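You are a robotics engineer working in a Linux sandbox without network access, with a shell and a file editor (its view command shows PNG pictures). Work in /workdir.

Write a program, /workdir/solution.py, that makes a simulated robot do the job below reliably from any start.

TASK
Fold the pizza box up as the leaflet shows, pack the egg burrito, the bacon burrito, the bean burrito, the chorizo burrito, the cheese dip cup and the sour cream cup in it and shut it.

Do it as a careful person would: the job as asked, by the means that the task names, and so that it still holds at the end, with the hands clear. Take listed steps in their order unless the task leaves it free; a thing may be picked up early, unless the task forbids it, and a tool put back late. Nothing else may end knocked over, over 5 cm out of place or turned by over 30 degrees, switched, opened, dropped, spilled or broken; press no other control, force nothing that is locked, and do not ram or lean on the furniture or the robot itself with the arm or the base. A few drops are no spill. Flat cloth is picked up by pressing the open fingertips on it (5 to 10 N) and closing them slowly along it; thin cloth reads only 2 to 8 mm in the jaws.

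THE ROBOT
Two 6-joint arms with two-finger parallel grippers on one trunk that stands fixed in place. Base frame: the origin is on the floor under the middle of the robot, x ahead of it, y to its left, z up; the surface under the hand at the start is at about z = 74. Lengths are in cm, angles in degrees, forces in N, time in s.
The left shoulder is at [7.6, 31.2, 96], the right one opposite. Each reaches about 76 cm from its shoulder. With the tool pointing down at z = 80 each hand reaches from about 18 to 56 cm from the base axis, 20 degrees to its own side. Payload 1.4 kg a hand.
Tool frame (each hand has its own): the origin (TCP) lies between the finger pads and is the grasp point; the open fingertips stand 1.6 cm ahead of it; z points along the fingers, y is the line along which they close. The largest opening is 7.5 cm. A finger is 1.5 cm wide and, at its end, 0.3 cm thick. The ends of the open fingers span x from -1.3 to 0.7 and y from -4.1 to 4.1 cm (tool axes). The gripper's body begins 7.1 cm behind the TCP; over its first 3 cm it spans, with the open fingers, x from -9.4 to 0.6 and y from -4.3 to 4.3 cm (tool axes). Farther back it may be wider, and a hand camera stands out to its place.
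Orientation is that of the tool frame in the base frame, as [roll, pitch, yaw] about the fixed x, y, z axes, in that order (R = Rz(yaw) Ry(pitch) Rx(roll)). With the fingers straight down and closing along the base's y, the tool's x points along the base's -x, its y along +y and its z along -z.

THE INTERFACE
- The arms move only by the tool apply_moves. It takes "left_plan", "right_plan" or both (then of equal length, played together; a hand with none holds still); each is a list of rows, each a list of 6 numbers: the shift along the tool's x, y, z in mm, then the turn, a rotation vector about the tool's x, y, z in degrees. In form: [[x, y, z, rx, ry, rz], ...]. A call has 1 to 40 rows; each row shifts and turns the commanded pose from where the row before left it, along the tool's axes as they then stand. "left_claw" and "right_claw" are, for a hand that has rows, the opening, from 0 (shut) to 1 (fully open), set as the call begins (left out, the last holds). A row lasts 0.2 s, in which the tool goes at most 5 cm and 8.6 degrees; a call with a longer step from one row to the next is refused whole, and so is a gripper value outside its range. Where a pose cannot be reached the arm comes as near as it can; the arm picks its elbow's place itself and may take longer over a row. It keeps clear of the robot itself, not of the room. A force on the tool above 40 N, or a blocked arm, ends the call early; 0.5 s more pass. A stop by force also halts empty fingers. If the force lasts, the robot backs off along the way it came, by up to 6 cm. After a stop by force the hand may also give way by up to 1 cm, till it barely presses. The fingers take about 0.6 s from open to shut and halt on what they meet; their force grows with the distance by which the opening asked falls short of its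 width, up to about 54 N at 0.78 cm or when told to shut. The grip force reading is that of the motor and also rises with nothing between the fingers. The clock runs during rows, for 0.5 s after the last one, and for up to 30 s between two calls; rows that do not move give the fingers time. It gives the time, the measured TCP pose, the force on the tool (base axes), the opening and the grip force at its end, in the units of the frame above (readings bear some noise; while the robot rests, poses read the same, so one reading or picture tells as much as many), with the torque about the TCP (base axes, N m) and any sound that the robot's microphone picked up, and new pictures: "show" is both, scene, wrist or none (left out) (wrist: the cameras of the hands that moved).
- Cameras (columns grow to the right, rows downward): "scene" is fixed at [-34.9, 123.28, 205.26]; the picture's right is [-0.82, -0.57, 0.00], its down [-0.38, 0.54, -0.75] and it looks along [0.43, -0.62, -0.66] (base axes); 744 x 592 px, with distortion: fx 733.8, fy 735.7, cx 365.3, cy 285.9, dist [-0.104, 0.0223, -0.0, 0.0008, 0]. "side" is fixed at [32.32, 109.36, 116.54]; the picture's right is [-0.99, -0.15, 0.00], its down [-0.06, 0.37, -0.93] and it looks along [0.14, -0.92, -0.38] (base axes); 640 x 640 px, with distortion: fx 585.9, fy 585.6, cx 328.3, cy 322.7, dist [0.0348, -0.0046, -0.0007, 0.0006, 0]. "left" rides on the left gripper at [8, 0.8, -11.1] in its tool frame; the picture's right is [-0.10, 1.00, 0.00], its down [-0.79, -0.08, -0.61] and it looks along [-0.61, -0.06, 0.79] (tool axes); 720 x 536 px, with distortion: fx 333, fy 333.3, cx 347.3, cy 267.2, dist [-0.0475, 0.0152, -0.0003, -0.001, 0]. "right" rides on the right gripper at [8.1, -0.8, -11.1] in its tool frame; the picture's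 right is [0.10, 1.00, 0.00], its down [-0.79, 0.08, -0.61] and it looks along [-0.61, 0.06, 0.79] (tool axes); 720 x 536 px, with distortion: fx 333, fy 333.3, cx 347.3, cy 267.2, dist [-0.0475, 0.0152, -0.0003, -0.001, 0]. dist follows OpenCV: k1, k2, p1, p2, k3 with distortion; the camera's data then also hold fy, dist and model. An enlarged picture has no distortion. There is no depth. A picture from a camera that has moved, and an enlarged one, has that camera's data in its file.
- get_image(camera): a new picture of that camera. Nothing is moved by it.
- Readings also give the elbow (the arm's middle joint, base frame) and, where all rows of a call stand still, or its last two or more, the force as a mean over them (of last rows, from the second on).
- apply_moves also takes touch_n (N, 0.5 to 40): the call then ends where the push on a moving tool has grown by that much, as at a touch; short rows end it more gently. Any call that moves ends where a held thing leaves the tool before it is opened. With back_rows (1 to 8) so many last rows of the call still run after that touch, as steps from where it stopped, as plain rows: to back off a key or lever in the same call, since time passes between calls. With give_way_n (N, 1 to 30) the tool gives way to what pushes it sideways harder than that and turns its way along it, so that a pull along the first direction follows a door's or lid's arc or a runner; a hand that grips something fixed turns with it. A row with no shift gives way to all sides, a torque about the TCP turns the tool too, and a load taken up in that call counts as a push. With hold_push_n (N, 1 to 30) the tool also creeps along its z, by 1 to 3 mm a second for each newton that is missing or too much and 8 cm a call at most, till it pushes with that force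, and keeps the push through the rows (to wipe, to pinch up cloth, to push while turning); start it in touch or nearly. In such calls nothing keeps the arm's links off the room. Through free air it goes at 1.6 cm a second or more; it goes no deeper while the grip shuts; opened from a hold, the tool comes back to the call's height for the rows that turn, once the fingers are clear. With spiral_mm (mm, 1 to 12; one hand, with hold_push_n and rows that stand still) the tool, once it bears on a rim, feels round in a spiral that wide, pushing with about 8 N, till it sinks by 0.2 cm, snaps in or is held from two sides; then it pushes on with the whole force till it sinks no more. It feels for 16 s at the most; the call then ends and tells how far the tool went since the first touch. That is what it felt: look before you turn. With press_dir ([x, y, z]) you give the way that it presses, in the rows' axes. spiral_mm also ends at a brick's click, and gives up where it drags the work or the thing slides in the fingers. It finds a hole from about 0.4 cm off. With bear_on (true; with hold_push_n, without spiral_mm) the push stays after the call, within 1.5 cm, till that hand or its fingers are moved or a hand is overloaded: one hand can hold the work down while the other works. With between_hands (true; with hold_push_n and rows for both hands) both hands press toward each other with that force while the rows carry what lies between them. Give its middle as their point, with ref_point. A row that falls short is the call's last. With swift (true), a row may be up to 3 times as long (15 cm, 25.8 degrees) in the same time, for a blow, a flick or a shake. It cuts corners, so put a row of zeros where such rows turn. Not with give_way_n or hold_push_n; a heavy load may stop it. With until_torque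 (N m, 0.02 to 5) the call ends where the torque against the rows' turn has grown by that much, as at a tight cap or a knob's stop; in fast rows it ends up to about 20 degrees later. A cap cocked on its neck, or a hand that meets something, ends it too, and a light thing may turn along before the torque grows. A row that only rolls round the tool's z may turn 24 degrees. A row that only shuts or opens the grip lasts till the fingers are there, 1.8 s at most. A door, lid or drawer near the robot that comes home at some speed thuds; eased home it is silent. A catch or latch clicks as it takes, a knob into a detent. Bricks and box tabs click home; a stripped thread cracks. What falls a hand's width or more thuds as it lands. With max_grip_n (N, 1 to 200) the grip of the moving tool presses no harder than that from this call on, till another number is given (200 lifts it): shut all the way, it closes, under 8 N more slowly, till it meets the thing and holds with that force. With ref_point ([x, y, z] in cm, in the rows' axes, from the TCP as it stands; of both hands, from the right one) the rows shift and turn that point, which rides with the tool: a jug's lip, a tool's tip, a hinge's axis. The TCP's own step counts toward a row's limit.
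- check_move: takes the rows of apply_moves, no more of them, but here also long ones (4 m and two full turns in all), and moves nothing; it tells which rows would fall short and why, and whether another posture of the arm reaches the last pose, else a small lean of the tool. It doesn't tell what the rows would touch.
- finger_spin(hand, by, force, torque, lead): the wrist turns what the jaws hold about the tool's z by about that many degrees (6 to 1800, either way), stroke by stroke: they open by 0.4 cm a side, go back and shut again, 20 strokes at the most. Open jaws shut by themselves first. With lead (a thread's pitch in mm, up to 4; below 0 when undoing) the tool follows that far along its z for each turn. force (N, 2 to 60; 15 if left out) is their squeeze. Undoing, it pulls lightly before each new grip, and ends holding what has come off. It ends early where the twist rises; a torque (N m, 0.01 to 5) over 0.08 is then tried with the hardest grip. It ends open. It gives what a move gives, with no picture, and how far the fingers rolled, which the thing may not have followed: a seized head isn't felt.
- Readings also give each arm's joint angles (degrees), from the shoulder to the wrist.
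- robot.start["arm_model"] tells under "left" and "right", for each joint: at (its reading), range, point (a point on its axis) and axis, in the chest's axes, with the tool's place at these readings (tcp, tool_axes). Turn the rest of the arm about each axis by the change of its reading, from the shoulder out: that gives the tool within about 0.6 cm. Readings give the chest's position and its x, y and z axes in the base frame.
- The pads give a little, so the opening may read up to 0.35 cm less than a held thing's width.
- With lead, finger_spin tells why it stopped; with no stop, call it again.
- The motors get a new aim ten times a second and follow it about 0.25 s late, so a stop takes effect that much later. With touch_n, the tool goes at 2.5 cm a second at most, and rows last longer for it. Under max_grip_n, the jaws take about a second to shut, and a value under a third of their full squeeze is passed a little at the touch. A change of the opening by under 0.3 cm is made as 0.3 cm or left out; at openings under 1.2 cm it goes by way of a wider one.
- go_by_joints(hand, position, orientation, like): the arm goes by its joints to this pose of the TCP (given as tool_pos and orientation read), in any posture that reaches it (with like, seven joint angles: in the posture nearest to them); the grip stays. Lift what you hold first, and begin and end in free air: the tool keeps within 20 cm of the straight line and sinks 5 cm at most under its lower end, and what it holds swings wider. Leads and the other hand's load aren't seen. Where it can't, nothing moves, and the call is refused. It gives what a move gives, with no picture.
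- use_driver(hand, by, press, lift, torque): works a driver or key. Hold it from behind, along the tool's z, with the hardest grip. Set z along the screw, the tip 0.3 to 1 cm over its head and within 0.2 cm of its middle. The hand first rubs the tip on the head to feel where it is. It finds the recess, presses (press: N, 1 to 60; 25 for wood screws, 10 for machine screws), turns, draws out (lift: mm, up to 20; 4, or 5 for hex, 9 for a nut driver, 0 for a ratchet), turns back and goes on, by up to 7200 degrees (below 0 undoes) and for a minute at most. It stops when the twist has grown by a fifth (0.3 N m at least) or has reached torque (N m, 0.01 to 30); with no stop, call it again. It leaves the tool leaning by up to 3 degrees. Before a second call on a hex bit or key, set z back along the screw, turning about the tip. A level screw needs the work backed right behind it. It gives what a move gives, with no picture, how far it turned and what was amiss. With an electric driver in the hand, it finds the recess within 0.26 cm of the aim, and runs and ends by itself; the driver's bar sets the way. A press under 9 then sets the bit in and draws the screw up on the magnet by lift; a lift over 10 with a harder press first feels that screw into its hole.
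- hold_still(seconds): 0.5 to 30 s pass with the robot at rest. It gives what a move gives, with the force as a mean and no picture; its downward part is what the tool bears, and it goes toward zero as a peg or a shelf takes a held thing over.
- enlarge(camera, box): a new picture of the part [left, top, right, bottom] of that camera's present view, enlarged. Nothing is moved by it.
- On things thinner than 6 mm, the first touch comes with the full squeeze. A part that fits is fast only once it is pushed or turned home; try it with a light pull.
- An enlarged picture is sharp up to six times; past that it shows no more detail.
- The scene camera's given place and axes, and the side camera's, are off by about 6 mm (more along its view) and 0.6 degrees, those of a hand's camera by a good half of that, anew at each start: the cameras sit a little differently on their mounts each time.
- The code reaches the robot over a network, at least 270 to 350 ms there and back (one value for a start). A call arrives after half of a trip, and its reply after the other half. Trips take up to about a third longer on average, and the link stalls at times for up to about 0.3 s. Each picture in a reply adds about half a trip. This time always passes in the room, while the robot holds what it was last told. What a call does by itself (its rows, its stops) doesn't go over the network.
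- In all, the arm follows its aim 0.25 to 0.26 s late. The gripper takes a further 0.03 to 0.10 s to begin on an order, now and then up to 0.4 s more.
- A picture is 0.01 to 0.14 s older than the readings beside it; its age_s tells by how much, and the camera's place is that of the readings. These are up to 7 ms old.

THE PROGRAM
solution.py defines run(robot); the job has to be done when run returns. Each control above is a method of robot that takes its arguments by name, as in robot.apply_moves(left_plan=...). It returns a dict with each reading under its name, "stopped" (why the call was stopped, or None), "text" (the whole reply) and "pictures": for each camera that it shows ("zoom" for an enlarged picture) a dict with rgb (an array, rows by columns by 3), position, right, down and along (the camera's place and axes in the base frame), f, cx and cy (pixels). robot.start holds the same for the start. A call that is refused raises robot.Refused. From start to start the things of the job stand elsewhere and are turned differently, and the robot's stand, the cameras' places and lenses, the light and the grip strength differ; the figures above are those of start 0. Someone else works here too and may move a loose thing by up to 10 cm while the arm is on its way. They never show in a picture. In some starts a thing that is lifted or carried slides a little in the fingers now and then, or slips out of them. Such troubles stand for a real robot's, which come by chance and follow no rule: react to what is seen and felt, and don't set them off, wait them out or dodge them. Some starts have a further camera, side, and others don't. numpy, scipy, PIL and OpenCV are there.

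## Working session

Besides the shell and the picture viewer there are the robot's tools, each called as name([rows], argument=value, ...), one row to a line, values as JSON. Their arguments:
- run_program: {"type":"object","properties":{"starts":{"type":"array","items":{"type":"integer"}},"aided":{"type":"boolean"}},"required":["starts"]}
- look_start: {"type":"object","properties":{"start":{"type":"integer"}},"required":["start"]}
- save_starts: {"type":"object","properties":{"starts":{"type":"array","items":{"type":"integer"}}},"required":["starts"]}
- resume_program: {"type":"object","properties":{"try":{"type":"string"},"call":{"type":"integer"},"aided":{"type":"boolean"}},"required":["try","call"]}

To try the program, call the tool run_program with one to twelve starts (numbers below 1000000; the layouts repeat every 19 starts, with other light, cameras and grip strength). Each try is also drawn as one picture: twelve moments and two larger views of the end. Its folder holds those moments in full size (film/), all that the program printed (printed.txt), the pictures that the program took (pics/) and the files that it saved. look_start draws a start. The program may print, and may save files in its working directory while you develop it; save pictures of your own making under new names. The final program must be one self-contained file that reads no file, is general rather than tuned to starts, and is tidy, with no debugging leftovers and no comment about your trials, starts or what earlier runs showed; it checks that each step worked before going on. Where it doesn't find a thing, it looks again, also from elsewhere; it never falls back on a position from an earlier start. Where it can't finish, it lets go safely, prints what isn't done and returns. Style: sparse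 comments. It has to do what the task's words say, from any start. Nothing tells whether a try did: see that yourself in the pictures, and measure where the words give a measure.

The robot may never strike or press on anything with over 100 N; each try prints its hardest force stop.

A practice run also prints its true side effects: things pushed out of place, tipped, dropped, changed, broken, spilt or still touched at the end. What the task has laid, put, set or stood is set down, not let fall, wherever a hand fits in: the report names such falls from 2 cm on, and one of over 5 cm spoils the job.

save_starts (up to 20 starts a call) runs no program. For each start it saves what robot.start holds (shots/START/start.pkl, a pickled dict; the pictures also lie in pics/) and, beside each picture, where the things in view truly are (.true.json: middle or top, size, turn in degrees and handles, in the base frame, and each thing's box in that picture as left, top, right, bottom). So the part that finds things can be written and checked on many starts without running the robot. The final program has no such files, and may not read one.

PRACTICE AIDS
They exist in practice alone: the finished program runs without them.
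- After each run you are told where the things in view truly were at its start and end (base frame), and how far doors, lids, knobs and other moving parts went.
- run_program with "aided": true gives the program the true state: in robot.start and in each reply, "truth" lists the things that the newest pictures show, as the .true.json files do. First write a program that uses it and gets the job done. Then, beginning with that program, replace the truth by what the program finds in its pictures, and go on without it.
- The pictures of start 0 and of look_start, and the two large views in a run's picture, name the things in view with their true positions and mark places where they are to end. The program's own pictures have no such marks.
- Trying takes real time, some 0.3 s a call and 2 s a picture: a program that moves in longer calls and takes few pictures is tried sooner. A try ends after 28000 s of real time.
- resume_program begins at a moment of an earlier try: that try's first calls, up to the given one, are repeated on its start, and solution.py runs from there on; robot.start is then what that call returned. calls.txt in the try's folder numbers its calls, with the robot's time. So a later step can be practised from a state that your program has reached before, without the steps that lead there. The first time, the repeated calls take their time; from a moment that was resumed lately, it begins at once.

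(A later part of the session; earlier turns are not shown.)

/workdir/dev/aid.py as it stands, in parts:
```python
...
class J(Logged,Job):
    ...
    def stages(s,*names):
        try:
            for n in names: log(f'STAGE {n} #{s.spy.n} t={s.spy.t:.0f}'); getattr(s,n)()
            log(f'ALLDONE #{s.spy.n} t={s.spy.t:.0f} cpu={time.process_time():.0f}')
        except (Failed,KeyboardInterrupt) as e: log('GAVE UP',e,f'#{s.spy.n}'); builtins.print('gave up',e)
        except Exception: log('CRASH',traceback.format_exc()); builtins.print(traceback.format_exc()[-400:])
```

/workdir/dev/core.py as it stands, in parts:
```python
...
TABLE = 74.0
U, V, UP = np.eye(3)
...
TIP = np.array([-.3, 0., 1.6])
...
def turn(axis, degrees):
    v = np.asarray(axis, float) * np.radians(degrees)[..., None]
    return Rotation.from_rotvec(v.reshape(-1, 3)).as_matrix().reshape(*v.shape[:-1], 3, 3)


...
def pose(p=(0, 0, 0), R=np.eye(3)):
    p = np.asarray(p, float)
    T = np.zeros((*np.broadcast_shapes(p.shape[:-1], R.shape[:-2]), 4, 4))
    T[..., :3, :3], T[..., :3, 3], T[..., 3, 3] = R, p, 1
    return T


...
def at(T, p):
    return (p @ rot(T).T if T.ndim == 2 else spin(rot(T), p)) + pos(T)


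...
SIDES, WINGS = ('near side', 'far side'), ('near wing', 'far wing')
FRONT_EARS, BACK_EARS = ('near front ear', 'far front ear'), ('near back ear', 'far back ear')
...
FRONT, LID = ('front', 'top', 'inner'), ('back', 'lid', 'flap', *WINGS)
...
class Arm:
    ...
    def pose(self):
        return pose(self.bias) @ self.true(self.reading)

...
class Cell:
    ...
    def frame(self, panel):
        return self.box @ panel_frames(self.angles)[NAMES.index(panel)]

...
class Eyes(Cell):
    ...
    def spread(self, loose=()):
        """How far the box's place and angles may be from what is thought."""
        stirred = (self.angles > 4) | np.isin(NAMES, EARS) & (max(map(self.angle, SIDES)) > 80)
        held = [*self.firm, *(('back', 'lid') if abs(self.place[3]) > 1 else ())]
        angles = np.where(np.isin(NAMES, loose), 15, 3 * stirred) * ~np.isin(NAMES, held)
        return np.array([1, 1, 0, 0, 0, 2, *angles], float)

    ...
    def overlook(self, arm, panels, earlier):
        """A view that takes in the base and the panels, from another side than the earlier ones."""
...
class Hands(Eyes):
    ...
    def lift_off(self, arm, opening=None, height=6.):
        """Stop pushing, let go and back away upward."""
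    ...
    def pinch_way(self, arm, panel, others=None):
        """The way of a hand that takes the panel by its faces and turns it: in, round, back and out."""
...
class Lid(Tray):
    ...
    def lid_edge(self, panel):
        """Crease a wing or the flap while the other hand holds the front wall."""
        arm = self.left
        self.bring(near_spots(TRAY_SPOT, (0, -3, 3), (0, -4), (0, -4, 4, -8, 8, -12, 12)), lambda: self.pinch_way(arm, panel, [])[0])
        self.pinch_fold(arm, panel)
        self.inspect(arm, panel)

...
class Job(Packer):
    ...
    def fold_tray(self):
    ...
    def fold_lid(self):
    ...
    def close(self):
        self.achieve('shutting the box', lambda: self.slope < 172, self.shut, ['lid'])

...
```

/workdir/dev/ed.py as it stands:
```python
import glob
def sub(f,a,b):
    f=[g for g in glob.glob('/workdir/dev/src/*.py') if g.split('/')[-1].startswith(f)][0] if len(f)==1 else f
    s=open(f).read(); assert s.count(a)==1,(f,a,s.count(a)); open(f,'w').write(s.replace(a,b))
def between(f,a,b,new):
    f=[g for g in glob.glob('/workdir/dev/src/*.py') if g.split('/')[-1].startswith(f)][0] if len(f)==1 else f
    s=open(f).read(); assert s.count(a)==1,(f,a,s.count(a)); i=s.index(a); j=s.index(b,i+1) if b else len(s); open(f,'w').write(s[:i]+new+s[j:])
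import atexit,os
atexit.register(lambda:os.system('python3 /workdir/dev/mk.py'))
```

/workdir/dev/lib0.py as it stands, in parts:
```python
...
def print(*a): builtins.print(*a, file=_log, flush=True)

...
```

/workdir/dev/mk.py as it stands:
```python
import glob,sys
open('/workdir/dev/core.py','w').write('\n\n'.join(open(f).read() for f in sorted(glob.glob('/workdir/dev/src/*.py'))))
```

```bash
cd /workdir; cat >> dev/lab.py <<'EOF'
class Dry(Off):
    """follows every command exactly; no pictures"""
    def play(s,arm,aims,options):
        arm.aim=arm.reading=aims[-1]; c=options.get(arm.name+'_claw'); s.n=getattr(s,'n',0)+1
        if c is not None: arm.opening=c*7.5 or (.8 if 'max_grip_n' in options and options['max_grip_n']<100 else 0)
        z=at(np.array(aims),TIP)[:,2].min()-TABLE
        return {'stopped':None}
    def take_over(s,arm): arm.astray=False
    def view(s,arm): return None
    def aim(s,arm,way,panel='base'): s.frame(panel); return way
    def inspect(s,arm,*panels):
        arm.mount=pose((8,0,-11),turn(V,-37)@turn(UP,90)); s.spread(panels); s.overlook(arm,panels,[]); print('  inspect',arm.name,panels,s.spot)
    def choose(s,arm,ways,*a,**k):
        b,sc=super().choose(arm,ways,*a,**k); f=sys._getframe(1)
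        if f.f_code.co_name=='pick_way': f=f.f_back
        if sc<0 and not getattr(s,'mute',0): print('   choose',f.f_code.co_name,arm.name,round(sc,1))
        return b,sc
    def best_spot(s,*a):
        s.mute=1; t=time.time(); r=super().best_spot(*a); s.mute=0; print('   spot',r,round(time.time()-t,1),'s'); return r
    def achieve(s,what,*a,**k): print(what); return super().achieve(what,*a,**k)
EOF
dev/py - <<'EOF'
from lab import *
o=Dry((40,9,7),foot=(73,6,0)); o.edge=(0,26.5)
o.wedge0=o.wedge
def w(h):
    try: o.wedge0(h)
    except Failed as e: print('wedge',e); o.lift_off(h.arm,5.5)
o.wedge=w
e0=o.expect; o.expect=lambda p,a:e0(p,70 if p in SIDES and a==40 else a)
o.fold_tray(); o.fold_lid(); o.close(); print(o.n)
EOF
```

```text
clearing the table
raising the side walls
   choose wedge_plan left -67.9
   choose wedge_plan right -70.2
   choose wedge_plan left -0.3
   choose wedge_plan right -339.5
   choose wedge_plan left -67.9
   choose wedge_plan right -70.2
   choose wedge_plan left -0.3
   choose wedge_plan right -339.5
wedge the outer finger found nothing to bear on
  inspect left ('far side',) [40.  9.  7.]
   choose wedge_plan left -67.9
   choose wedge_plan right -70.2
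   spot [ 45.  -4. -10.] 2.9 s
   choose wall_way left -217.6
   choose wall_way right -0.3
  inspect right () [ 45.  -4. -10.]
   choose wedge_plan left -42.5
   choose wedge_plan right -0.3
wedge the outer finger found nothing to bear on
  inspect right ('near side',) [ 45.  -4. -10.]
moving the box
   spot [38.  0.  0.] 0.0 s
   spot [38.  0.  0.] 0.0 s
  inspect left () [38.  0.  0.]
   spot [38.  0.  0.] 0.0 s
squaring the side walls
  inspect right ('near side', 'far side') [38.  0.  0.]
folding the front ears
  inspect right ('near front ear', 'far front ear') [38.  0.  0.]
raising the front wall
  inspect right ('front', 'top', 'inner') [38.  0.  0.]
locking the front wall
  inspect right ('front', 'top', 'inner') [38.  0.  0.]
folding the back ears
   spot [38.  0. -8.] 0.9 s
  inspect left ('near back ear', 'far back ear') [38.  0. -8.]
  inspect left ('near back ear', 'far back ear') [38.  0. -8.]
raising the back wall
   spot [ 39. -11.   0.] 6.7 s
  inspect left ('near back ear', 'far back ear') [ 39. -11.   0.]
  inspect left ('back',) [ 39. -11.   0.]
folding the near wing
   spot [ 39. -15. -12.] 0.7 s
  inspect left ('back',) [ 39. -15. -12.]
  inspect left ('near wing',) [ 39. -15. -12.]
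folding the far wing
   spot [ 39. -11.  12.] 0.6 s
  inspect left ('back',) [ 39. -11.  12.]
  inspect left ('far wing',) [ 39. -11.  12.]
folding the flap
   spot [ 39. -15.   4.] 1.7 s
  inspect left ('back',) [ 39. -15.   4.]
  inspect left ('flap',) [ 39. -15.   4.]
   spot [ 39. -11.   0.] 0.1 s
  inspect left ('back',) [ 39. -11.   0.]
squaring the wings
  inspect left ('back', 'near wing', 'far wing') [ 39. -11.   0.]
raising the back wall
shutting the box
  inspect right ('lid', 'flap') [ 39. -11.   0.]
288
```

```bash
cd /workdir; dev/py - <<'EOF'
from ed import *
sub('8',"lambda: self.pinch_way(arm, panel, [])[0])","lambda: min(1, self.pinch_way(arm, panel, [])[0]))")
EOF
cat > solution.py <<'EOF'
import sys; sys.path.insert(0,'/workdir/dev')
from aid import *
def run(robot):
    s=J(robot); s.peek=('raise_lid','squeeze_ear','shut','roll_over'); s.peek_cam='scene'; s.show=(*FRONT,*LID,*BACK_EARS); s.most={'locking':2,'folding':2,'shutting':1,'squaring':2,'raising':5}
    s.stages('explore','fold_tray','fold_lid','fill','close')
EOF
```

```text
(no output)
```

run_program(starts=[0,9,2,3,7,14,17,11], aided=true)

```text
start 0: the program ran to its end; ended at 1661 s after 649 calls; force stops 0; side effects: none; picture: runs/078_start0/film.png
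truly, at the start (base frame, cm): pizza box middle [45.6, 11.3, 74.1], turned 0.0 degrees; egg burrito middle [49.9, -29.0, 75.8], turned -33.0 degrees; pizza box inside top [45.6, 11.4, 74.3], turned 0.0 degrees; bacon burrito middle [32.6, -22.5, 75.8], turned 73.0 degrees; bean burrito middle [68.9, -12.2, 75.8], turned -152.0 degrees; chorizo burrito middle [71.0, -28.6, 75.8], turned 102.0 degrees; cheese dip cup middle [69.0, 49.9, 75.7], turned 141.0 degrees; sour cream cup middle [44.1, 62.6, 75.7], turned -166.0 degrees; pizza box left lid wing middle [33.6, 37.9, 74.1], turned to 0.0 degrees (shut 90.0, open 0.0); pizza box lid flap middle [45.4, 50.1, 74.1], turned to 0.0 degrees (shut 90.0, open 0.0); pizza box lid middle [45.5, 37.6, 74.1], turned to 0.0 degrees (shut 90.0, open 0.0); pizza box left back ear middle [32.6, 24.5, 74.1], turned to 0.0 degrees (shut 90.0, open 0.0); pizza box back wall middle [45.5, 24.7, 74.1], turned to -0.0 degrees (shut 90.0, open 0.0); pizza box right lid wing middle [57.4, 38.0, 74.1], turned to 0.0 degrees (shut 90.0, open 0.0)
truly, at the end (base frame, cm): pizza box middle [39.1, -11.3, 74.1], turned 1.0 degrees; egg burrito middle [35.8, -3.3, 76.1], turned 1.0 degrees; pizza box inside top [39.1, -11.1, 74.3], turned 1.0 degrees; bacon burrito middle [35.8, -8.3, 76.1], turned 1.0 degrees; bean burrito middle [68.9, -12.2, 75.8], turned -152.0 degrees; chorizo burrito middle [71.0, -28.6, 75.8], turned 102.0 degrees; cheese dip cup middle [69.0, 49.9, 75.7], turned 141.0 degrees; sour cream cup middle [44.1, 62.6, 75.7], turned -166.0 degrees; pizza box lid flap middle [38.5, 23.5, 86.5], turned to 57.8 degrees (shut 90.0, open 0.0); pizza box wall top middle [39.3, -21.6, 79.7], turned to 76.4 degrees (shut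 90.0, open 0.0); pizza box left front ear middle [32.0, -21.7, 76.9], turned to 89.6 degrees (shut 90.0, open 0.0); pizza box inner wall middle [39.3, -21.2, 77.1], turned to 102.7 degrees (shut 90.0, open 0.0); pizza box front wall middle [39.3, -21.9, 76.9], turned to 89.7 degrees (shut 90.0, open 0.0); pizza box left side middle [28.9, -11.4, 76.9], turned to 89.2 degrees (shut 90.0, open 0.0); pizza box right front ear middle [46.5, -21.5, 77.0], turned to 89.6 degrees (shut 90.0, open 0.0); pizza box left lid wing middle [29.2, 13.1, 82.4], turned to 94.6 degrees (shut 90.0, open 0.0)
truly, parts that move: pizza box left lid wing turns from 90 (shut) to 0 (open) degrees: 0 at the start, 0 to 172 on the way, 94.6 at the end; pizza box lid flap turns from 90 (shut) to 0 (open) degrees: 0 at the start, 0 to 114.7 on the way, 57.8 at the end; pizza box lid turns from 90 (shut) to 0 (open) degrees: 0 at the start, -0.7 to 13.7 on the way, 0.1 at the end; pizza box left back ear turns from 90 (shut) to 0 (open) degrees: 0 at the start, -12.7 to 169.7 on the way, 89.8 at the end; pizza box back wall turns from 90 (shut) to 0 (open) degrees: -0 at the start, -0.8 to 23.1 on the way, 23 at the end; pizza box right lid wing turns from 90 (shut) to 0 (open) degrees: 0 at the start, 0 to 171 on the way, 88.5 at the end; pizza box left side turns from 90 (shut) to 0 (open) degrees: 0 at the start, 0 to 142.1 on the way, 89.2 at the end; pizza box right back ear turns from 90 (shut) to 0 (open) degrees: 0 at the start, -13.5 to 167.7 on the way, 92.7 at the end
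packing the bean burrito: the bean burrito has moved
packing the bean burrito: the bean burrito has moved
packing the bean burrito: the bean burrito has moved
packing the bean burrito: the bean burrito has moved
packing the bean burrito: the bean burrito has moved
packing the bean burrito: the bean burrito has moved
gave up packing the bean burrito

start 9: the program ran to its end; ended at 2189 s after 832 calls; force stops 0; side effects: none; picture: runs/078_start9/film.png
truly, at the start (base frame, cm): pizza box middle [40.2, 9.0, 74.1], turned 7.0 degrees; egg burrito middle [34.5, -23.3, 75.8], turned 88.0 degrees; pizza box inside top [40.2, 9.2, 74.3], turned 7.0 degrees; bacon burrito middle [40.3, -34.7, 75.8], turned -174.0 degrees; bean burrito middle [53.6, -25.6, 75.8], turned -83.0 degrees; chorizo burrito middle [66.8, -27.0, 75.8], turned 76.0 degrees; cheese dip cup middle [55.1, 55.4, 75.7], turned -165.0 degrees; sour cream cup middle [65.9, 39.5, 75.7], turned 2.0 degrees; pizza box lid flap middle [35.5, 47.5, 74.1], turned to 0.0 degrees (shut 90.0, open 0.0); pizza box left lid wing middle [25.2, 34.1, 74.1], turned to 0.0 degrees (shut 90.0, open 0.0); pizza box lid middle [37.0, 35.2, 74.1], turned to 0.0 degrees (shut 90.0, open 0.0); pizza box right lid wing middle [48.8, 37.0, 74.1], turned to 0.0 degrees (shut 90.0, open 0.0); pizza box left back ear middle [25.8, 20.6, 74.1], turned to 0.0 degrees (shut 90.0, open 0.0); pizza box back wall middle [38.6, 22.4, 74.1], turned to -0.0 degrees (shut 90.0, open 0.0); peg tin middle [43.0, -84.0, 76.2], turned -90.0 degrees; pizza box right back ear middle [51.4, 23.8, 74.1], turned to 0.0 degrees (shut 90.0, open 0.0)
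truly, at the end (base frame, cm): pizza box middle [38.0, -12.4, 74.1], turned 0.0 degrees; egg burrito middle [35.4, -4.6, 76.1], turned -1.0 degrees; pizza box inside top [38.0, -12.3, 74.3], turned 0.0 degrees; bacon burrito middle [35.2, -9.1, 76.1], turned 179.0 degrees; bean burrito middle [34.8, -13.4, 76.1], turned -1.0 degrees; chorizo burrito middle [35.6, -18.2, 76.1], turned 0.0 degrees; cheese dip cup middle [43.7, -7.3, 76.0], turned 105.0 degrees; sour cream cup middle [65.9, 39.5, 75.7], turned 2.0 degrees; pizza box left front ear middle [30.8, -22.7, 76.9], turned to 89.6 degrees (shut 90.0, open 0.0); pizza box wall top middle [38.0, -22.8, 79.7], turned to 74.2 degrees (shut 90.0, open 0.0); pizza box front wall middle [38.0, -23.1, 76.9], turned to 89.7 degrees (shut 90.0, open 0.0); pizza box inner wall middle [38.0, -22.4, 77.1], turned to 104.8 degrees (shut 90.0, open 0.0); pizza box left side middle [27.9, -12.4, 76.9], turned to 89.2 degrees (shut 90.0, open 0.0); pizza box right front ear middle [45.3, -22.8, 77.0], turned to 89.6 degrees (shut 90.0, open 0.0); pizza box right side middle [48.3, -12.5, 76.9], turned to 88.6 degrees (shut 90.0, open 0.0); pizza box lid flap middle [38.2, 22.7, 85.8], turned to 58.5 degrees (shut 90.0, open 0.0)
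truly, parts that move: pizza box lid flap turns from 90 (shut) to 0 (open) degrees: 0 at the start, 0 to 115.4 on the way, 58.5 at the end; pizza box left lid wing turns from 90 (shut) to 0 (open) degrees: 0 at the start, 0 to 164.4 on the way, 93.2 at the end; pizza box lid turns from 90 (shut) to 0 (open) degrees: 0 at the start, -2.4 to 11.9 on the way, -1.7 at the end; pizza box right lid wing turns from 90 (shut) to 0 (open) degrees: 0 at the start, 0 to 170.5 on the way, 88.6 at the end; pizza box left back ear turns from 90 (shut) to 0 (open) degrees: 0 at the start, -13.4 to 169.2 on the way, 91.2 at the end; pizza box back wall turns from 90 (shut) to 0 (open) degrees: -0 at the start, -1 to 23 on the way, 22.7 at the end; pizza box right back ear turns from 90 (shut) to 0 (open) degrees: 0 at the start, -12.6 to 167.2 on the way, 92.9 at the end; pizza box left side turns from 90 (shut) to 0 (open) degrees: 0 at the start, -0.1 to 142.3 on the way, 89.2 at the end
clearing the table: the egg burrito has moved
packing the sour cream cup: the sour cream cup has moved
packing the sour cream cup: the sour cream cup has moved
packing the sour cream cup: the sour cream cup has moved
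packing the sour cream cup: the sour cream cup has moved
packing the sour cream cup: the sour cream cup has moved
packing the sour cream cup: the sour cream cup has moved
gave up packing the sour cream cup

start 2: the program ran to its end; ended at 1820 s after 719 calls; force stops 0; side effects: none; picture: runs/078_start2/film.png
truly, at the start (base frame, cm): pizza box middle [39.3, 10.1, 74.1], turned 10.0 degrees; egg burrito middle [40.4, -35.8, 75.8], turned -17.0 degrees; pizza box inside top [39.2, 10.2, 74.3], turned 10.0 degrees; bacon burrito middle [45.0, -22.4, 75.8], turned -94.0 degrees; bean burrito middle [63.4, -6.7, 75.8], turned 169.0 degrees; chorizo burrito middle [72.7, -18.7, 75.8], turned -62.0 degrees; cheese dip cup middle [61.8, 46.1, 75.7], turned -45.0 degrees; sour cream cup middle [51.1, 52.0, 75.7], turned 108.0 degrees; pizza box lid flap middle [32.3, 48.2, 74.1], turned to 0.0 degrees (shut 90.0, open 0.0); pizza box lid middle [34.5, 36.0, 74.1], turned to 0.0 degrees (shut 90.0, open 0.0); pizza box left lid wing middle [22.8, 34.2, 74.1], turned to 0.0 degrees (shut 90.0, open 0.0); pizza box right lid wing middle [46.2, 38.5, 74.1], turned to 0.0 degrees (shut 90.0, open 0.0); pizza box back wall middle [36.8, 23.3, 74.1], turned to -0.0 degrees (shut 90.0, open 0.0); pizza box left back ear middle [24.2, 20.8, 74.1], turned to 0.0 degrees (shut 90.0, open 0.0); pizza box right back ear middle [49.6, 25.4, 74.1], turned to 0.0 degrees (shut 90.0, open 0.0); pizza box inner wall middle [42.8, -9.2, 74.1], turned to 0.0 degrees (shut 90.0, open 0.0)
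truly, at the end (base frame, cm): pizza box middle [37.7, -11.2, 74.1], turned 2.0 degrees; egg burrito middle [34.5, -3.6, 76.1], turned 2.0 degrees; pizza box inside top [37.7, -11.0, 74.3], turned 2.0 degrees; bacon burrito middle [34.6, -8.0, 76.1], turned 1.0 degrees; bean burrito middle [34.6, -13.0, 76.1], turned 1.0 degrees; chorizo burrito middle [76.8, -17.7, 76.0], turned -77.0 degrees; cheese dip cup middle [61.8, 46.1, 75.7], turned -45.0 degrees; sour cream cup middle [32.1, 55.6, 75.7], turned 107.0 degrees; pizza box left front ear middle [30.8, -21.7, 76.9], turned to 89.6 degrees (shut 90.0, open 0.0); pizza box wall top middle [38.0, -21.5, 79.7], turned to 81.8 degrees (shut 90.0, open 0.0); pizza box front wall middle [38.0, -21.9, 76.9], turned to 89.5 degrees (shut 90.0, open 0.0); pizza box inner wall middle [38.0, -21.2, 77.0], turned to 97.4 degrees (shut 90.0, open 0.0); pizza box left side middle [27.5, -11.5, 76.9], turned to 89.1 degrees (shut 90.0, open 0.0); pizza box right front ear middle [45.3, -21.3, 77.0], turned to 89.6 degrees (shut 90.0, open 0.0); pizza box lid flap middle [36.7, 23.8, 86.0], turned to 58.1 degrees (shut 90.0, open 0.0); pizza box right side middle [47.9, -10.9, 76.9], turned to 88.9 degrees (shut 90.0, open 0.0)
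truly, parts that move: pizza box lid flap turns from 90 (shut) to 0 (open) degrees: 0 at the start, 0 to 115.2 on the way, 58.1 at the end; pizza box lid turns from 90 (shut) to 0 (open) degrees: 0 at the start, -2.8 to 12 on the way, -1.7 at the end; pizza box left lid wing turns from 90 (shut) to 0 (open) degrees: 0 at the start, 0 to 166.8 on the way, 92.6 at the end; pizza box right lid wing turns from 90 (shut) to 0 (open) degrees: 0 at the start, 0 to 171.9 on the way, 90 at the end; pizza box back wall turns from 90 (shut) to 0 (open) degrees: -0 at the start, -2.4 to 23.6 on the way, 23.1 at the end; pizza box left back ear turns from 90 (shut) to 0 (open) degrees: 0 at the start, -14 to 170.3 on the way, 93.2 at the end; pizza box right back ear turns from 90 (shut) to 0 (open) degrees: 0 at the start, -18.1 to 168.7 on the way, 92.6 at the end; pizza box inner wall turns from 90 (shut) to 0 (open) degrees: 0 at the start, 0 to 118.9 on the way, 97.4 at the end
packing the chorizo burrito: the chorizo burrito slipped
packing the chorizo burrito: the chorizo burrito slipped
packing the chorizo burrito: the chorizo burrito slipped
packing the chorizo burrito: the right hand has no room
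packing the chorizo burrito: the right hand has no room
packing the chorizo burrito: the right hand has no room
gave up packing the chorizo burrito

start 3: the program ran to its end; ended at 903 s after 356 calls; force stops 0; side effects: order box front is still touched; order box inner is still touched; order box left back ear is still touched; picture: runs/078_start3/film.png
truly, at the start (base frame, cm): pizza box middle [37.5, -8.5, 74.1], turned -2.0 degrees; egg burrito middle [23.7, -48.9, 75.8], turned 69.0 degrees; pizza box inside top [37.5, -8.3, 74.3], turned -2.0 degrees; bacon burrito middle [33.8, -44.9, 75.8], turned -94.0 degrees; bean burrito middle [40.6, -39.4, 75.8], turned -94.0 degrees; chorizo burrito middle [55.8, -41.3, 75.8], turned 90.0 degrees; cheese dip cup middle [50.5, 36.0, 75.7], turned -174.0 degrees; sour cream cup middle [40.5, 38.2, 75.7], turned 90.0 degrees; pizza box lid flap middle [38.7, 30.3, 74.1], turned to 0.0 degrees (shut 90.0, open 0.0); pizza box left lid wing middle [26.4, 18.6, 74.1], turned to 0.0 degrees (shut 90.0, open 0.0); pizza box lid middle [38.3, 17.9, 74.1], turned to 0.0 degrees (shut 90.0, open 0.0); pizza box right lid wing middle [50.2, 17.9, 74.1], turned to 0.0 degrees (shut 90.0, open 0.0); pizza box inner wall middle [36.9, -28.0, 74.2], turned to -0.0 degrees (shut 90.0, open 0.0); pizza box left front ear middle [24.2, -21.3, 74.1], turned to 0.0 degrees (shut 90.0, open 0.0); pizza box wall top middle [37.0, -25.0, 74.2], turned to -0.0 degrees (shut 90.0, open 0.0); pizza box left back ear middle [25.0, 5.2, 74.1], turned to 0.0 degrees (shut 90.0, open 0.0)
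truly, at the end (base frame, cm): pizza box middle [35.0, 3.6, 74.1], turned 1.0 degrees; egg burrito middle [23.7, -48.9, 75.8], turned 69.0 degrees; pizza box inside top [35.0, 3.7, 74.3], turned 1.0 degrees; bacon burrito middle [33.8, -44.9, 75.8], turned -94.0 degrees; bean burrito middle [40.6, -39.4, 75.8], turned -94.0 degrees; chorizo burrito middle [55.8, -41.3, 75.8], turned 90.0 degrees; cheese dip cup middle [35.6, 51.9, 75.7], turned -174.0 degrees; sour cream cup middle [26.4, 55.7, 75.7], turned 90.0 degrees; pizza box inner wall middle [35.1, -6.4, 77.0], turned to 96.5 degrees (shut 90.0, open 0.0); pizza box front wall middle [35.1, -7.1, 76.9], turned to 90.0 degrees (shut 90.0, open 0.0); pizza box left back ear middle [26.7, 11.6, 76.9], turned to 136.1 degrees (shut 90.0, open 0.0); pizza box wall top middle [35.1, -6.7, 79.7], turned to 84.1 degrees (shut 90.0, open 0.0); pizza box right front ear middle [42.4, -6.7, 77.0], turned to 89.6 degrees (shut 90.0, open 0.0); pizza box left side middle [24.8, 3.4, 76.9], turned to 89.0 degrees (shut 90.0, open 0.0); pizza box back wall middle [34.8, 17.0, 74.1], turned to -0.0 degrees (shut 90.0, open 0.0); pizza box right side middle [45.2, 3.7, 76.9], turned to 89.0 degrees (shut 90.0, open 0.0)
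truly, parts that move: pizza box lid flap turns from 90 (shut) to 0 (open) degrees: 0 at the start, 0 to 0 on the way, 0 at the end; pizza box left lid wing turns from 90 (shut) to 0 (open) degrees: 0 at the start, 0 to 0.3 on the way, 0.2 at the end; pizza box lid turns from 90 (shut) to 0 (open) degrees: 0 at the start, -0.1 to 0.6 on the way, -0 at the end; pizza box right lid wing turns from 90 (shut) to 0 (open) degrees: 0 at the start, 0 to 0.5 on the way, 0.4 at the end; pizza box inner wall turns from 90 (shut) to 0 (open) degrees: -0 at the start, -0 to 121 on the way, 96.5 at the end; pizza box left front ear turns from 90 (shut) to 0 (open) degrees: 0 at the start, -16.9 to 147.6 on the way, 89.7 at the end; pizza box wall top turns from 90 (shut) to 0 (open) degrees: -0 at the start, -0.1 to 84.7 on the way, 84.1 at the end; pizza box left back ear turns from 90 (shut) to 0 (open) degrees: 0 at the start, -16.9 to 136.1 on the way, 136.1 at the end
folding the back ears: the left hand could not reach its aim
folding the back ears: the left hand could not reach its aim
folding the back ears: the left hand could not reach its aim
folding the back ears: the left hand could not reach its aim
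folding the back ears: the left hand could not reach its aim
gave up folding the back ears

start 7: the program ran to its end; ended at 1790 s after 685 calls; force stops 0; side effects: none; picture: runs/078_start7/film.png
truly, at the start (base frame, cm): pizza box middle [46.0, -10.6, 74.1], turned 27.0 degrees; egg burrito middle [34.8, -34.3, 75.8], turned -34.0 degrees; pizza box inside top [45.9, -10.4, 74.3], turned 27.0 degrees; bacon burrito middle [50.4, -41.5, 75.8], turned 116.0 degrees; bean burrito middle [68.3, -18.6, 75.8], turned -134.0 degrees; chorizo burrito middle [65.5, -35.8, 75.8], turned -112.0 degrees; cheese dip cup middle [50.6, 44.7, 75.7], turned -56.0 degrees; sour cream cup middle [58.8, 45.1, 75.7], turned 38.0 degrees; pizza box left lid wing middle [23.2, 7.8, 74.1], turned to 0.0 degrees (shut 90.0, open 0.0); pizza box left front ear middle [40.6, -28.2, 74.1], turned to -0.0 degrees (shut 90.0, open 0.0); pizza box lid middle [34.0, 12.9, 74.1], turned to 0.0 degrees (shut 90.0, open 0.0); pizza box left back ear middle [28.5, -4.7, 74.1], turned to 0.0 degrees (shut 90.0, open 0.0); pizza box left side middle [34.5, -16.5, 74.1], turned to 0.0 degrees (shut 90.0, open 0.0); pizza box back wall middle [39.9, 1.4, 74.1], turned to -0.0 degrees (shut 90.0, open 0.0); pizza box front wall middle [52.1, -22.5, 74.1], turned to -0.0 degrees (shut 90.0, open 0.0); pizza box wall top middle [53.6, -25.3, 74.1], turned to -0.0 degrees (shut 90.0, open 0.0)
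truly, at the end (base frame, cm): pizza box middle [37.8, -11.7, 74.1], turned -1.0 degrees; egg burrito middle [38.6, -46.3, 75.8], turned -1.0 degrees; pizza box inside top [37.8, -11.6, 74.3], turned -1.0 degrees; bacon burrito middle [50.4, -41.5, 75.8], turned 116.0 degrees; bean burrito middle [68.7, -18.7, 75.8], turned -131.0 degrees; chorizo burrito middle [65.5, -35.8, 75.8], turned -112.0 degrees; cheese dip cup middle [36.3, 51.0, 75.7], turned -56.0 degrees; sour cream cup middle [45.6, 50.7, 75.7], turned 38.0 degrees; pizza box right lid wing middle [47.8, 14.7, 77.5], turned to 91.2 degrees (shut 90.0, open 0.0); pizza box lid flap middle [38.3, 25.7, 77.9], turned to 58.8 degrees (shut 90.0, open 0.0); pizza box lid middle [38.2, 14.6, 75.2], turned to -2.0 degrees (shut 90.0, open 0.0); pizza box left lid wing middle [28.1, 14.9, 77.4], turned to 80.5 degrees (shut 90.0, open 0.0); pizza box back wall middle [38.0, 1.7, 74.4], turned to 5.3 degrees (shut 90.0, open 0.0); pizza box right back ear middle [45.2, -1.6, 77.0], turned to 92.4 degrees (shut 90.0, open 0.0); pizza box left back ear middle [30.7, -1.4, 77.0], turned to 92.4 degrees (shut 90.0, open 0.0); pizza box left front ear middle [30.4, -22.0, 77.0], turned to 89.6 degrees (shut 90.0, open 0.0)
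truly, parts that move: pizza box left lid wing turns from 90 (shut) to 0 (open) degrees: 0 at the start, 0 to 136.3 on the way, 80.5 at the end; pizza box left front ear turns from 90 (shut) to 0 (open) degrees: -0 at the start, -22.5 to 148.1 on the way, 89.6 at the end; pizza box lid turns from 90 (shut) to 0 (open) degrees: 0 at the start, -3.1 to 12 on the way, -2 at the end; pizza box left back ear turns from 90 (shut) to 0 (open) degrees: 0 at the start, -22.5 to 168.6 on the way, 92.4 at the end; pizza box left side turns from 90 (shut) to 0 (open) degrees: 0 at the start, 0 to 144.6 on the way, 88.9 at the end; pizza box back wall turns from 90 (shut) to 0 (open) degrees: -0 at the start, -1 to 10.4 on the way, 5.3 at the end; pizza box front wall turns from 90 (shut) to 0 (open) degrees: -0 at the start, -0 to 93.1 on the way, 89.6 at the end; pizza box wall top turns from 90 (shut) to 0 (open) degrees: -0 at the start, -0.1 to 83.7 on the way, 79.3 at the end
clearing the table: the bean burrito has moved
clearing the table: the bean burrito has moved
clearing the table: the bean burrito has moved
clearing the table: the bean burrito has moved
clearing the table: the bean burrito has moved
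clearing the table: the bean burrito has moved
clearing the table: the bean burrito has moved
clearing the table: the bean burrito has moved
clearing the table: the bean burrito has moved
gave up squaring the wings

start 14: the program ran to its end; ended at 2004 s after 769 calls; force stops 0; side effects: none; picture: runs/078_start14/film.png
truly, at the start (base frame, cm): pizza box middle [50.8, -7.8, 74.1], turned 26.0 degrees; egg burrito middle [34.4, -43.5, 75.8], turned 133.0 degrees; pizza box inside top [50.7, -7.6, 74.3], turned 26.0 degrees; bacon burrito middle [41.2, -57.1, 75.8], turned 165.0 degrees; bean burrito middle [48.6, -40.0, 75.8], turned 153.0 degrees; chorizo burrito middle [70.4, -33.8, 75.8], turned -167.0 degrees; cheese dip cup middle [45.6, 42.3, 75.7], turned -151.0 degrees; sour cream cup middle [68.6, 14.1, 75.7], turned -143.0 degrees; pizza box lid flap middle [33.5, 26.9, 74.1], turned to 0.0 degrees (shut 90.0, open 0.0); pizza box left front ear middle [45.1, -25.4, 74.1], turned to -0.0 degrees (shut 90.0, open 0.0); pizza box left side middle [39.2, -13.5, 74.1], turned to 0.0 degrees (shut 90.0, open 0.0); pizza box lid middle [39.0, 15.8, 74.1], turned to 0.0 degrees (shut 90.0, open 0.0); pizza box front wall middle [56.7, -19.8, 74.1], turned to -0.0 degrees (shut 90.0, open 0.0); pizza box wall top middle [58.1, -22.6, 74.1], turned to -0.0 degrees (shut 90.0, open 0.0); pizza box right lid wing middle [49.5, 21.4, 74.1], turned to 0.0 degrees (shut 90.0, open 0.0); pizza box inner wall middle [59.5, -25.3, 74.1], turned to -0.0 degrees (shut 90.0, open 0.0)
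truly, at the end (base frame, cm): pizza box middle [38.4, -12.1, 74.1], turned 0.0 degrees; egg burrito middle [35.2, -4.2, 76.1], turned -179.0 degrees; pizza box inside top [38.4, -12.0, 74.3], turned 0.0 degrees; bacon burrito middle [35.4, -8.8, 76.1], turned 180.0 degrees; bean burrito middle [35.6, -13.1, 76.1], turned -1.0 degrees; chorizo burrito middle [35.4, -18.4, 76.3], turned -179.0 degrees; cheese dip cup middle [44.1, -7.8, 76.0], turned -148.0 degrees; sour cream cup middle [68.6, 14.1, 75.7], turned -143.0 degrees; pizza box left front ear middle [31.2, -22.5, 77.0], turned to 89.6 degrees (shut 90.0, open 0.0); pizza box wall top middle [38.4, -22.5, 79.7], turned to 77.2 degrees (shut 90.0, open 0.0); pizza box front wall middle [38.4, -22.8, 76.9], turned to 89.6 degrees (shut 90.0, open 0.0); pizza box inner wall middle [38.4, -22.1, 77.1], turned to 101.9 degrees (shut 90.0, open 0.0); pizza box left side middle [28.2, -12.2, 76.9], turned to 88.9 degrees (shut 90.0, open 0.0); pizza box right front ear middle [45.7, -22.4, 77.0], turned to 89.6 degrees (shut 90.0, open 0.0); pizza box lid flap middle [38.2, 23.0, 85.8], turned to 58.6 degrees (shut 90.0, open 0.0); pizza box right side middle [48.6, -12.1, 76.9], turned to 88.8 degrees (shut 90.0, open 0.0)
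truly, parts that move: pizza box lid flap turns from 90 (shut) to 0 (open) degrees: 0 at the start, 0 to 116.4 on the way, 58.6 at the end; pizza box left front ear turns from 90 (shut) to 0 (open) degrees: -0 at the start, -22.2 to 148.3 on the way, 89.6 at the end; pizza box left side turns from 90 (shut) to 0 (open) degrees: 0 at the start, 0 to 144.5 on the way, 88.9 at the end; pizza box lid turns from 90 (shut) to 0 (open) degrees: 0 at the start, -4.5 to 12 on the way, -1.7 at the end; pizza box front wall turns from 90 (shut) to 0 (open) degrees: -0 at the start, -0 to 93.4 on the way, 89.6 at the end; pizza box wall top turns from 90 (shut) to 0 (open) degrees: -0 at the start, -0 to 84.5 on the way, 77.2 at the end; pizza box right lid wing turns from 90 (shut) to 0 (open) degrees: 0 at the start, 0 to 159.9 on the way, 83.1 at the end; pizza box inner wall turns from 90 (shut) to 0 (open) degrees: -0 at the start, -0 to 120.7 on the way, 101.9 at the end
packing the chorizo burrito: the chorizo burrito has moved
packing the sour cream cup: the sour cream cup has moved
packing the sour cream cup: the sour cream cup has moved
packing the sour cream cup: the sour cream cup has moved
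packing the sour cream cup: the sour cream cup has moved
packing the sour cream cup: the sour cream cup has moved
packing the sour cream cup: the sour cream cup has moved
gave up packing the sour cream cup

start 17: the program ran to its end; ended at 4689 s after 1937 calls; force stops 0; side effects: none; picture: runs/078_start17/film.png
truly, at the start (base frame, cm): pizza box middle [33.8, -13.8, 74.1], turned -12.0 degrees; egg burrito middle [23.4, -44.1, 75.8], turned 36.0 degrees; pizza box inside top [33.9, -13.6, 74.3], turned -12.0 degrees; bacon burrito middle [38.4, -47.5, 75.8], turned -70.0 degrees; bean burrito middle [50.0, -52.6, 75.8], turned -3.0 degrees; chorizo burrito middle [52.5, -39.3, 75.8], turned -12.0 degrees; cheese dip cup middle [57.6, -3.9, 75.7], turned -128.0 degrees; sour cream cup middle [39.0, 38.5, 75.7], turned 85.0 degrees; pizza box lid flap middle [42.1, 24.1, 74.1], turned to 0.0 degrees (shut 90.0, open 0.0); pizza box left lid wing middle [27.9, 14.8, 74.1], turned to 0.0 degrees (shut 90.0, open 0.0); pizza box lid middle [39.4, 11.9, 74.1], turned to 0.0 degrees (shut 90.0, open 0.0); pizza box inner wall middle [29.7, -32.9, 74.1], turned to -0.0 degrees (shut 90.0, open 0.0); pizza box right lid wing middle [51.1, 9.8, 74.1], turned to 0.0 degrees (shut 90.0, open 0.0); pizza box left back ear middle [24.0, 1.9, 74.1], turned to 0.0 degrees (shut 90.0, open 0.0); pizza box wall top middle [30.3, -29.9, 74.1], turned to -0.0 degrees (shut 90.0, open 0.0); pizza box back wall middle [36.7, -0.7, 74.1], turned to -0.0 degrees (shut 90.0, open 0.0)
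truly, at the end (base frame, cm): pizza box middle [39.2, -12.4, 74.1], turned -1.0 degrees; egg burrito middle [36.1, -4.5, 76.1], turned -1.0 degrees; pizza box inside top [39.3, -12.3, 74.3], turned -1.0 degrees; bacon burrito middle [36.1, -8.8, 76.1], turned -1.0 degrees; bean burrito middle [35.9, -13.1, 76.1], turned -1.0 degrees; chorizo burrito middle [35.8, -18.7, 76.1], turned 0.0 degrees; cheese dip cup middle [57.6, -3.9, 75.7], turned -128.0 degrees; sour cream cup middle [33.7, 51.7, 75.7], turned 76.0 degrees; pizza box left front ear middle [31.8, -22.7, 77.0], turned to 89.6 degrees (shut 90.0, open 0.0); pizza box wall top middle [39.1, -22.8, 79.7], turned to 77.8 degrees (shut 90.0, open 0.0); pizza box front wall middle [39.1, -23.1, 76.9], turned to 89.6 degrees (shut 90.0, open 0.0); pizza box inner wall middle [39.1, -22.4, 77.1], turned to 101.3 degrees (shut 90.0, open 0.0); pizza box left side middle [29.0, -12.3, 76.9], turned to 88.6 degrees (shut 90.0, open 0.0); pizza box right front ear middle [46.3, -22.9, 76.9], turned to 89.6 degrees (shut 90.0, open 0.0); pizza box lid flap middle [39.8, 22.7, 85.7], turned to 58.5 degrees (shut 90.0, open 0.0); pizza box right side middle [49.4, -12.6, 76.9], turned to 89.4 degrees (shut 90.0, open 0.0)
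truly, parts that move: pizza box lid flap turns from 90 (shut) to 0 (open) degrees: 0 at the start, 0 to 115.8 on the way, 58.5 at the end; pizza box left lid wing turns from 90 (shut) to 0 (open) degrees: 0 at the start, 0 to 159.8 on the way, 89.5 at the end; pizza box lid turns from 90 (shut) to 0 (open) degrees: 0 at the start, -4.7 to 12.1 on the way, -1.7 at the end; pizza box inner wall turns from 90 (shut) to 0 (open) degrees: -0 at the start, -0 to 120.5 on the way, 101.3 at the end; pizza box right lid wing turns from 90 (shut) to 0 (open) degrees: 0 at the start, 0 to 160.9 on the way, 87.5 at the end; pizza box left back ear turns from 90 (shut) to 0 (open) degrees: 0 at the start, -20.3 to 167.9 on the way, 91.3 at the end; pizza box wall top turns from 90 (shut) to 0 (open) degrees: -0 at the start, -0.1 to 82.4 on the way, 77.8 at the end; pizza box back wall turns from 90 (shut) to 0 (open) degrees: -0 at the start, -0.9 to 23.1 on the way, 22.5 at the end
clearing the table: the sour cream cup slipped
clearing the table: the cheese dip cup could not be found
clearing the table: the cheese dip cup has moved
clearing the table: the cheese dip cup has moved
clearing the table: the cheese dip cup could not be found
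clearing the table: the cheese dip cup could not be found
clearing the table: the cheese dip cup has moved
clearing the table: the cheese dip cup has moved
clearing the table: the cheese dip cup has moved
clearing the table: the cheese dip cup has moved
clearing the table: the cheese dip cup has moved
packing the cheese dip cup: the cheese dip cup could not be found
packing the cheese dip cup: the cheese dip cup has moved
packing the cheese dip cup: the cheese dip cup has moved
packing the cheese dip cup: the cheese dip cup could not be found
packing the cheese dip cup: the cheese dip cup could not be found
packing the cheese dip cup: the cheese dip cup has moved
gave up packing the cheese dip cup

start 11: the program ran to its end; ended at 1892 s after 764 calls; force stops 0; side effects: none; picture: runs/078_start11/film.png
truly, at the start (base frame, cm): pizza box middle [45.9, 1.7, 74.1], turned -24.0 degrees; egg burrito middle [33.5, -32.1, 75.8], turned -151.0 degrees; pizza box inside top [45.9, 1.9, 74.3], turned -24.0 degrees; bacon burrito middle [51.9, -32.1, 75.8], turned -80.0 degrees; bean burrito middle [65.1, -29.6, 75.8], turned -48.0 degrees; chorizo burrito middle [64.9, -11.2, 75.8], turned -90.0 degrees; cheese dip cup middle [60.4, 50.1, 75.7], turned 14.0 degrees; sour cream cup middle [44.2, 55.6, 75.7], turned -98.0 degrees; pizza box left front ear middle [28.7, -5.3, 74.1], turned to -0.0 degrees (shut 90.0, open 0.0); pizza box wall top middle [39.3, -13.4, 74.1], turned to -0.0 degrees (shut 90.0, open 0.0); pizza box front wall middle [40.5, -10.6, 74.1], turned to -0.0 degrees (shut 90.0, open 0.0); pizza box inner wall middle [38.0, -16.2, 74.1], turned to -0.0 degrees (shut 90.0, open 0.0); pizza box left side middle [34.0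, 6.9, 74.1], turned to 0.0 degrees (shut 90.0, open 0.0); pizza box right front ear middle [52.4, -15.6, 74.1], turned to -0.0 degrees (shut 90.0, open 0.0); pizza box right side middle [57.7, -3.5, 74.1], turned to 0.0 degrees (shut 90.0, open 0.0); pizza box left lid wing middle [45.6, 30.9, 74.1], turned to 0.0 degrees (shut 90.0, open 0.0)
truly, at the end (base frame, cm): pizza box middle [38.1, -11.1, 74.1], turned 1.0 degrees; egg burrito middle [34.7, -3.1, 76.1], turned -177.0 degrees; pizza box inside top [38.1, -10.9, 74.3], turned 1.0 degrees; bacon burrito middle [35.2, -8.1, 76.1], turned 1.0 degrees; bean burrito middle [34.9, -13.3, 76.1], turned 0.0 degrees; chorizo burrito middle [35.3, -17.6, 76.3], turned -180.0 degrees; cheese dip cup middle [43.9, -6.5, 76.0], turned -76.0 degrees; sour cream cup middle [44.5, -15.3, 76.0], turned -97.0 degrees; pizza box wall top middle [38.3, -21.4, 79.7], turned to 78.4 degrees (shut 90.0, open 0.0); pizza box left front ear middle [31.1, -21.5, 76.9], turned to 89.6 degrees (shut 90.0, open 0.0); pizza box front wall middle [38.3, -21.7, 76.9], turned to 89.6 degrees (shut 90.0, open 0.0); pizza box inner wall middle [38.3, -21.0, 77.1], turned to 100.7 degrees (shut 90.0, open 0.0); pizza box lid flap middle [38.3, -20.6, 76.7], turned to 85.8 degrees (shut 90.0, open 0.0); pizza box right front ear middle [45.5, -21.3, 76.9], turned to 89.6 degrees (shut 90.0, open 0.0); pizza box lid middle [38.1, -10.4, 79.3], turned to 94.0 degrees (shut 90.0, open 0.0); pizza box left lid wing middle [28.4, -10.8, 77.1], turned to 90.6 degrees (shut 90.0, open 0.0)
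truly, parts that move: pizza box left front ear turns from 90 (shut) to 0 (open) degrees: -0 at the start, -12.1 to 147.5 on the way, 89.6 at the end; pizza box wall top turns from 90 (shut) to 0 (open) degrees: -0 at the start, -0.1 to 84.4 on the way, 78.4 at the end; pizza box front wall turns from 90 (shut) to 0 (open) degrees: -0 at the start, -0 to 94 on the way, 89.6 at the end; pizza box inner wall turns from 90 (shut) to 0 (open) degrees: -0 at the start, -0 to 120.9 on the way, 100.7 at the end; pizza box left side turns from 90 (shut) to 0 (open) degrees: 0 at the start, 0 to 141.7 on the way, 89.6 at the end; pizza box right front ear turns from 90 (shut) to 0 (open) degrees: -0 at the start, -10.6 to 147.9 on the way, 89.6 at the end; pizza box right side turns from 90 (shut) to 0 (open) degrees: 0 at the start, 0 to 141.1 on the way, 89.6 at the end; pizza box left lid wing turns from 90 (shut) to 0 (open) degrees: 0 at the start, 0 to 160.1 on the way, 90.6 at the end
```

```bash
cd /workdir; dev/lg 078_start11 700:999 'shut|STEP|LOOK|ALL' | sed 's/<logged//; s/fs=[0-9]* ns=[0-9]* ffe=[0-9]* //g; s/nfe=[0-9]* //g; s/front=[0-9]* top=[0-9]* inner=[0-9]* //g' | cut -c1-200; for s in 0 9 14; do dev/lg 078_start$s 520:999 'CONFIRM|transfer [a-z]|PRINT' | tail -7| cut -c1-170; done
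```

```text
== 078_start11
STEP packing the cheese dip cup #708 t=1753 cpu=199
STEP packing the sour cream cup #724 t=1790 cpu=203
STEP shutting the box #740 t=1829 cpu=206
 choose shut r 2.5 z=[0.0, 0.0, -1.0] x=[-0.01, 1.0, 0.0]
 choose shut l 3.9 z=[0.01, -0.82, -0.57] x=[-0.96, -0.16, 0.21]
#743 shut [[38.2 -11.3 1. ] t0 fbe=92 nbe=90 back=23 lid=-2 fw=88 nw=91 flap=58] l tip=[3.9 34.3 4.9] F=[1. -1.3 -0.7] w=0.00 g=42
#745 shut [[38.2 -11.3 1. ] t0 fbe=92 top=79 back=90 lid=62 fw=88 nw=91 flap=58] l tip=[3.9 2. 11.3] F=[-0.4 -0.2 -2.3] w=0.00 g=43
#748 shut [[38.2 -11.3 1. ] t0 fbe=92 front=90 top=79 back=90 lid=73 fw=88 flap=58] l tip=[3.9 1.3 9.2] F=[0.1 -0. -1.3] w=0.00 g=42
#749 settle<shut r tip=[0.1 -14.8 7.7] F=[0.1 -0.5 0.4] w=0.00 g=39
#751 shut [[38.2 -11.3 1. ] t0 lid=73 fw=88 flap=101] r tip=[0.1 -8.9 6.1] F=[-0.5 2.3 3.6] w=0.00 g=38
#753 shut [[38.1 -11.1 1. ] t0 lid=94 fw=88 flap=86] l tip=[3.7 1.8 5.7] F=[-0.3 -1.7 -9.4] w=0.00 g=43
#755 shut [[38.1 -11.1 1. ] t0 fbe=90 top=78 back=88 lid=94 fw=88 flap=86] r tip=[0.2 -17.9 12. ] F=[-0. -0.1 0.7] w=0.00 g=39
#757 shut [[38.1 -11.1 1. ] t0 fbe=90 top=78 back=88 lid=94 fw=88 flap=86] l tip=[3.6 1.9 5.5] F=[-0.5 -1.3 -15.2] w=0.00 g=43
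#758 lift_off<shut l tip=[3.8 1.7 6. ] F=[-0.5 -0. -2.2] w=0.00 g=42
#759 lift_off<shut l tip=[3.3 2.1 11.6] F=[-0.2 -0.3 -2.2] w=0.00 g=43
#764 LOOK r [(306, 2), (372, 3)] [39.3 -11.6 0.1] b=[0. 0. 0.1] fbe=92 nbe=79 back=86 lid=92 fw=88 nw=92 flap=90 | TRUE [38.1 -11.1 1. ] t0 ns=90 ffe=90 lid=94 nw=91 flap=86
ALLDONE #764 t=1891 cpu=211
PRINT packing the bean burrito: the bean burrito has moved
 transfer bean burrito right -1.3 from [69.4 -12.3 26.3] to [36.3 -13.2 0.7]
#631 CONFIRM bean burrito True [69.4 -12.3 26.3] [69. -12.8 24.6] | TRUE [68.9 -12.2 -152. ]
PRINT packing the bean burrito: the bean burrito has moved
 transfer bean burrito right -0.9 from [69. -12.8 24.6] to [36.1 -13.1 0.7]
#642 CONFIRM bean burrito True [69. -12.8 24.6] [69.6 -12.7 25.5] | TRUE [68.9 -12.2 -152. ]
PRINT packing the bean burrito: the bean burrito has moved
PRINT packing the sour cream cup: the sour cream cup has moved
 transfer sour cream cup left 1.2 from [68. 39.9 0. ] to [45.2 -16.3 -0.8]
#813 CONFIRM sour cream cup True [68. 39.9 0. ] [67.8 39.6 0. ] | TRUE [65.9 39.5 2. ]
PRINT packing the sour cream cup: the sour cream cup has moved
 transfer sour cream cup left 1.2 from [67.8 39.6 0. ] to [45.2 -16.3 -1. ]
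#825 CONFIRM sour cream cup True [67.8 39.6 0. ] [68.1 40. 0. ] | TRUE [65.9 39.5 2. ]
PRINT packing the sour cream cup: the sour cream cup has moved
PRINT packing the sour cream cup: the sour cream cup has moved
 transfer sour cream cup left 0.4 from [68.2 14.6 0. ] to [44.4 -15.3 0.7]
#750 CONFIRM sour cream cup True [68.2 14.6 0. ] [68.2 14.5 0. ] | TRUE [68.6 14.1 -143. ]
PRINT packing the sour cream cup: the sour cream cup has moved
 transfer sour cream cup left 0.3 from [68.2 14.5 0. ] to [44.5 -15.3 0.6]
#762 CONFIRM sour cream cup True [68.2 14.5 0. ] [68.1 14.6 0. ] | TRUE [68.6 14.1 -143. ]
PRINT packing the sour cream cup: the sour cream cup has moved
```

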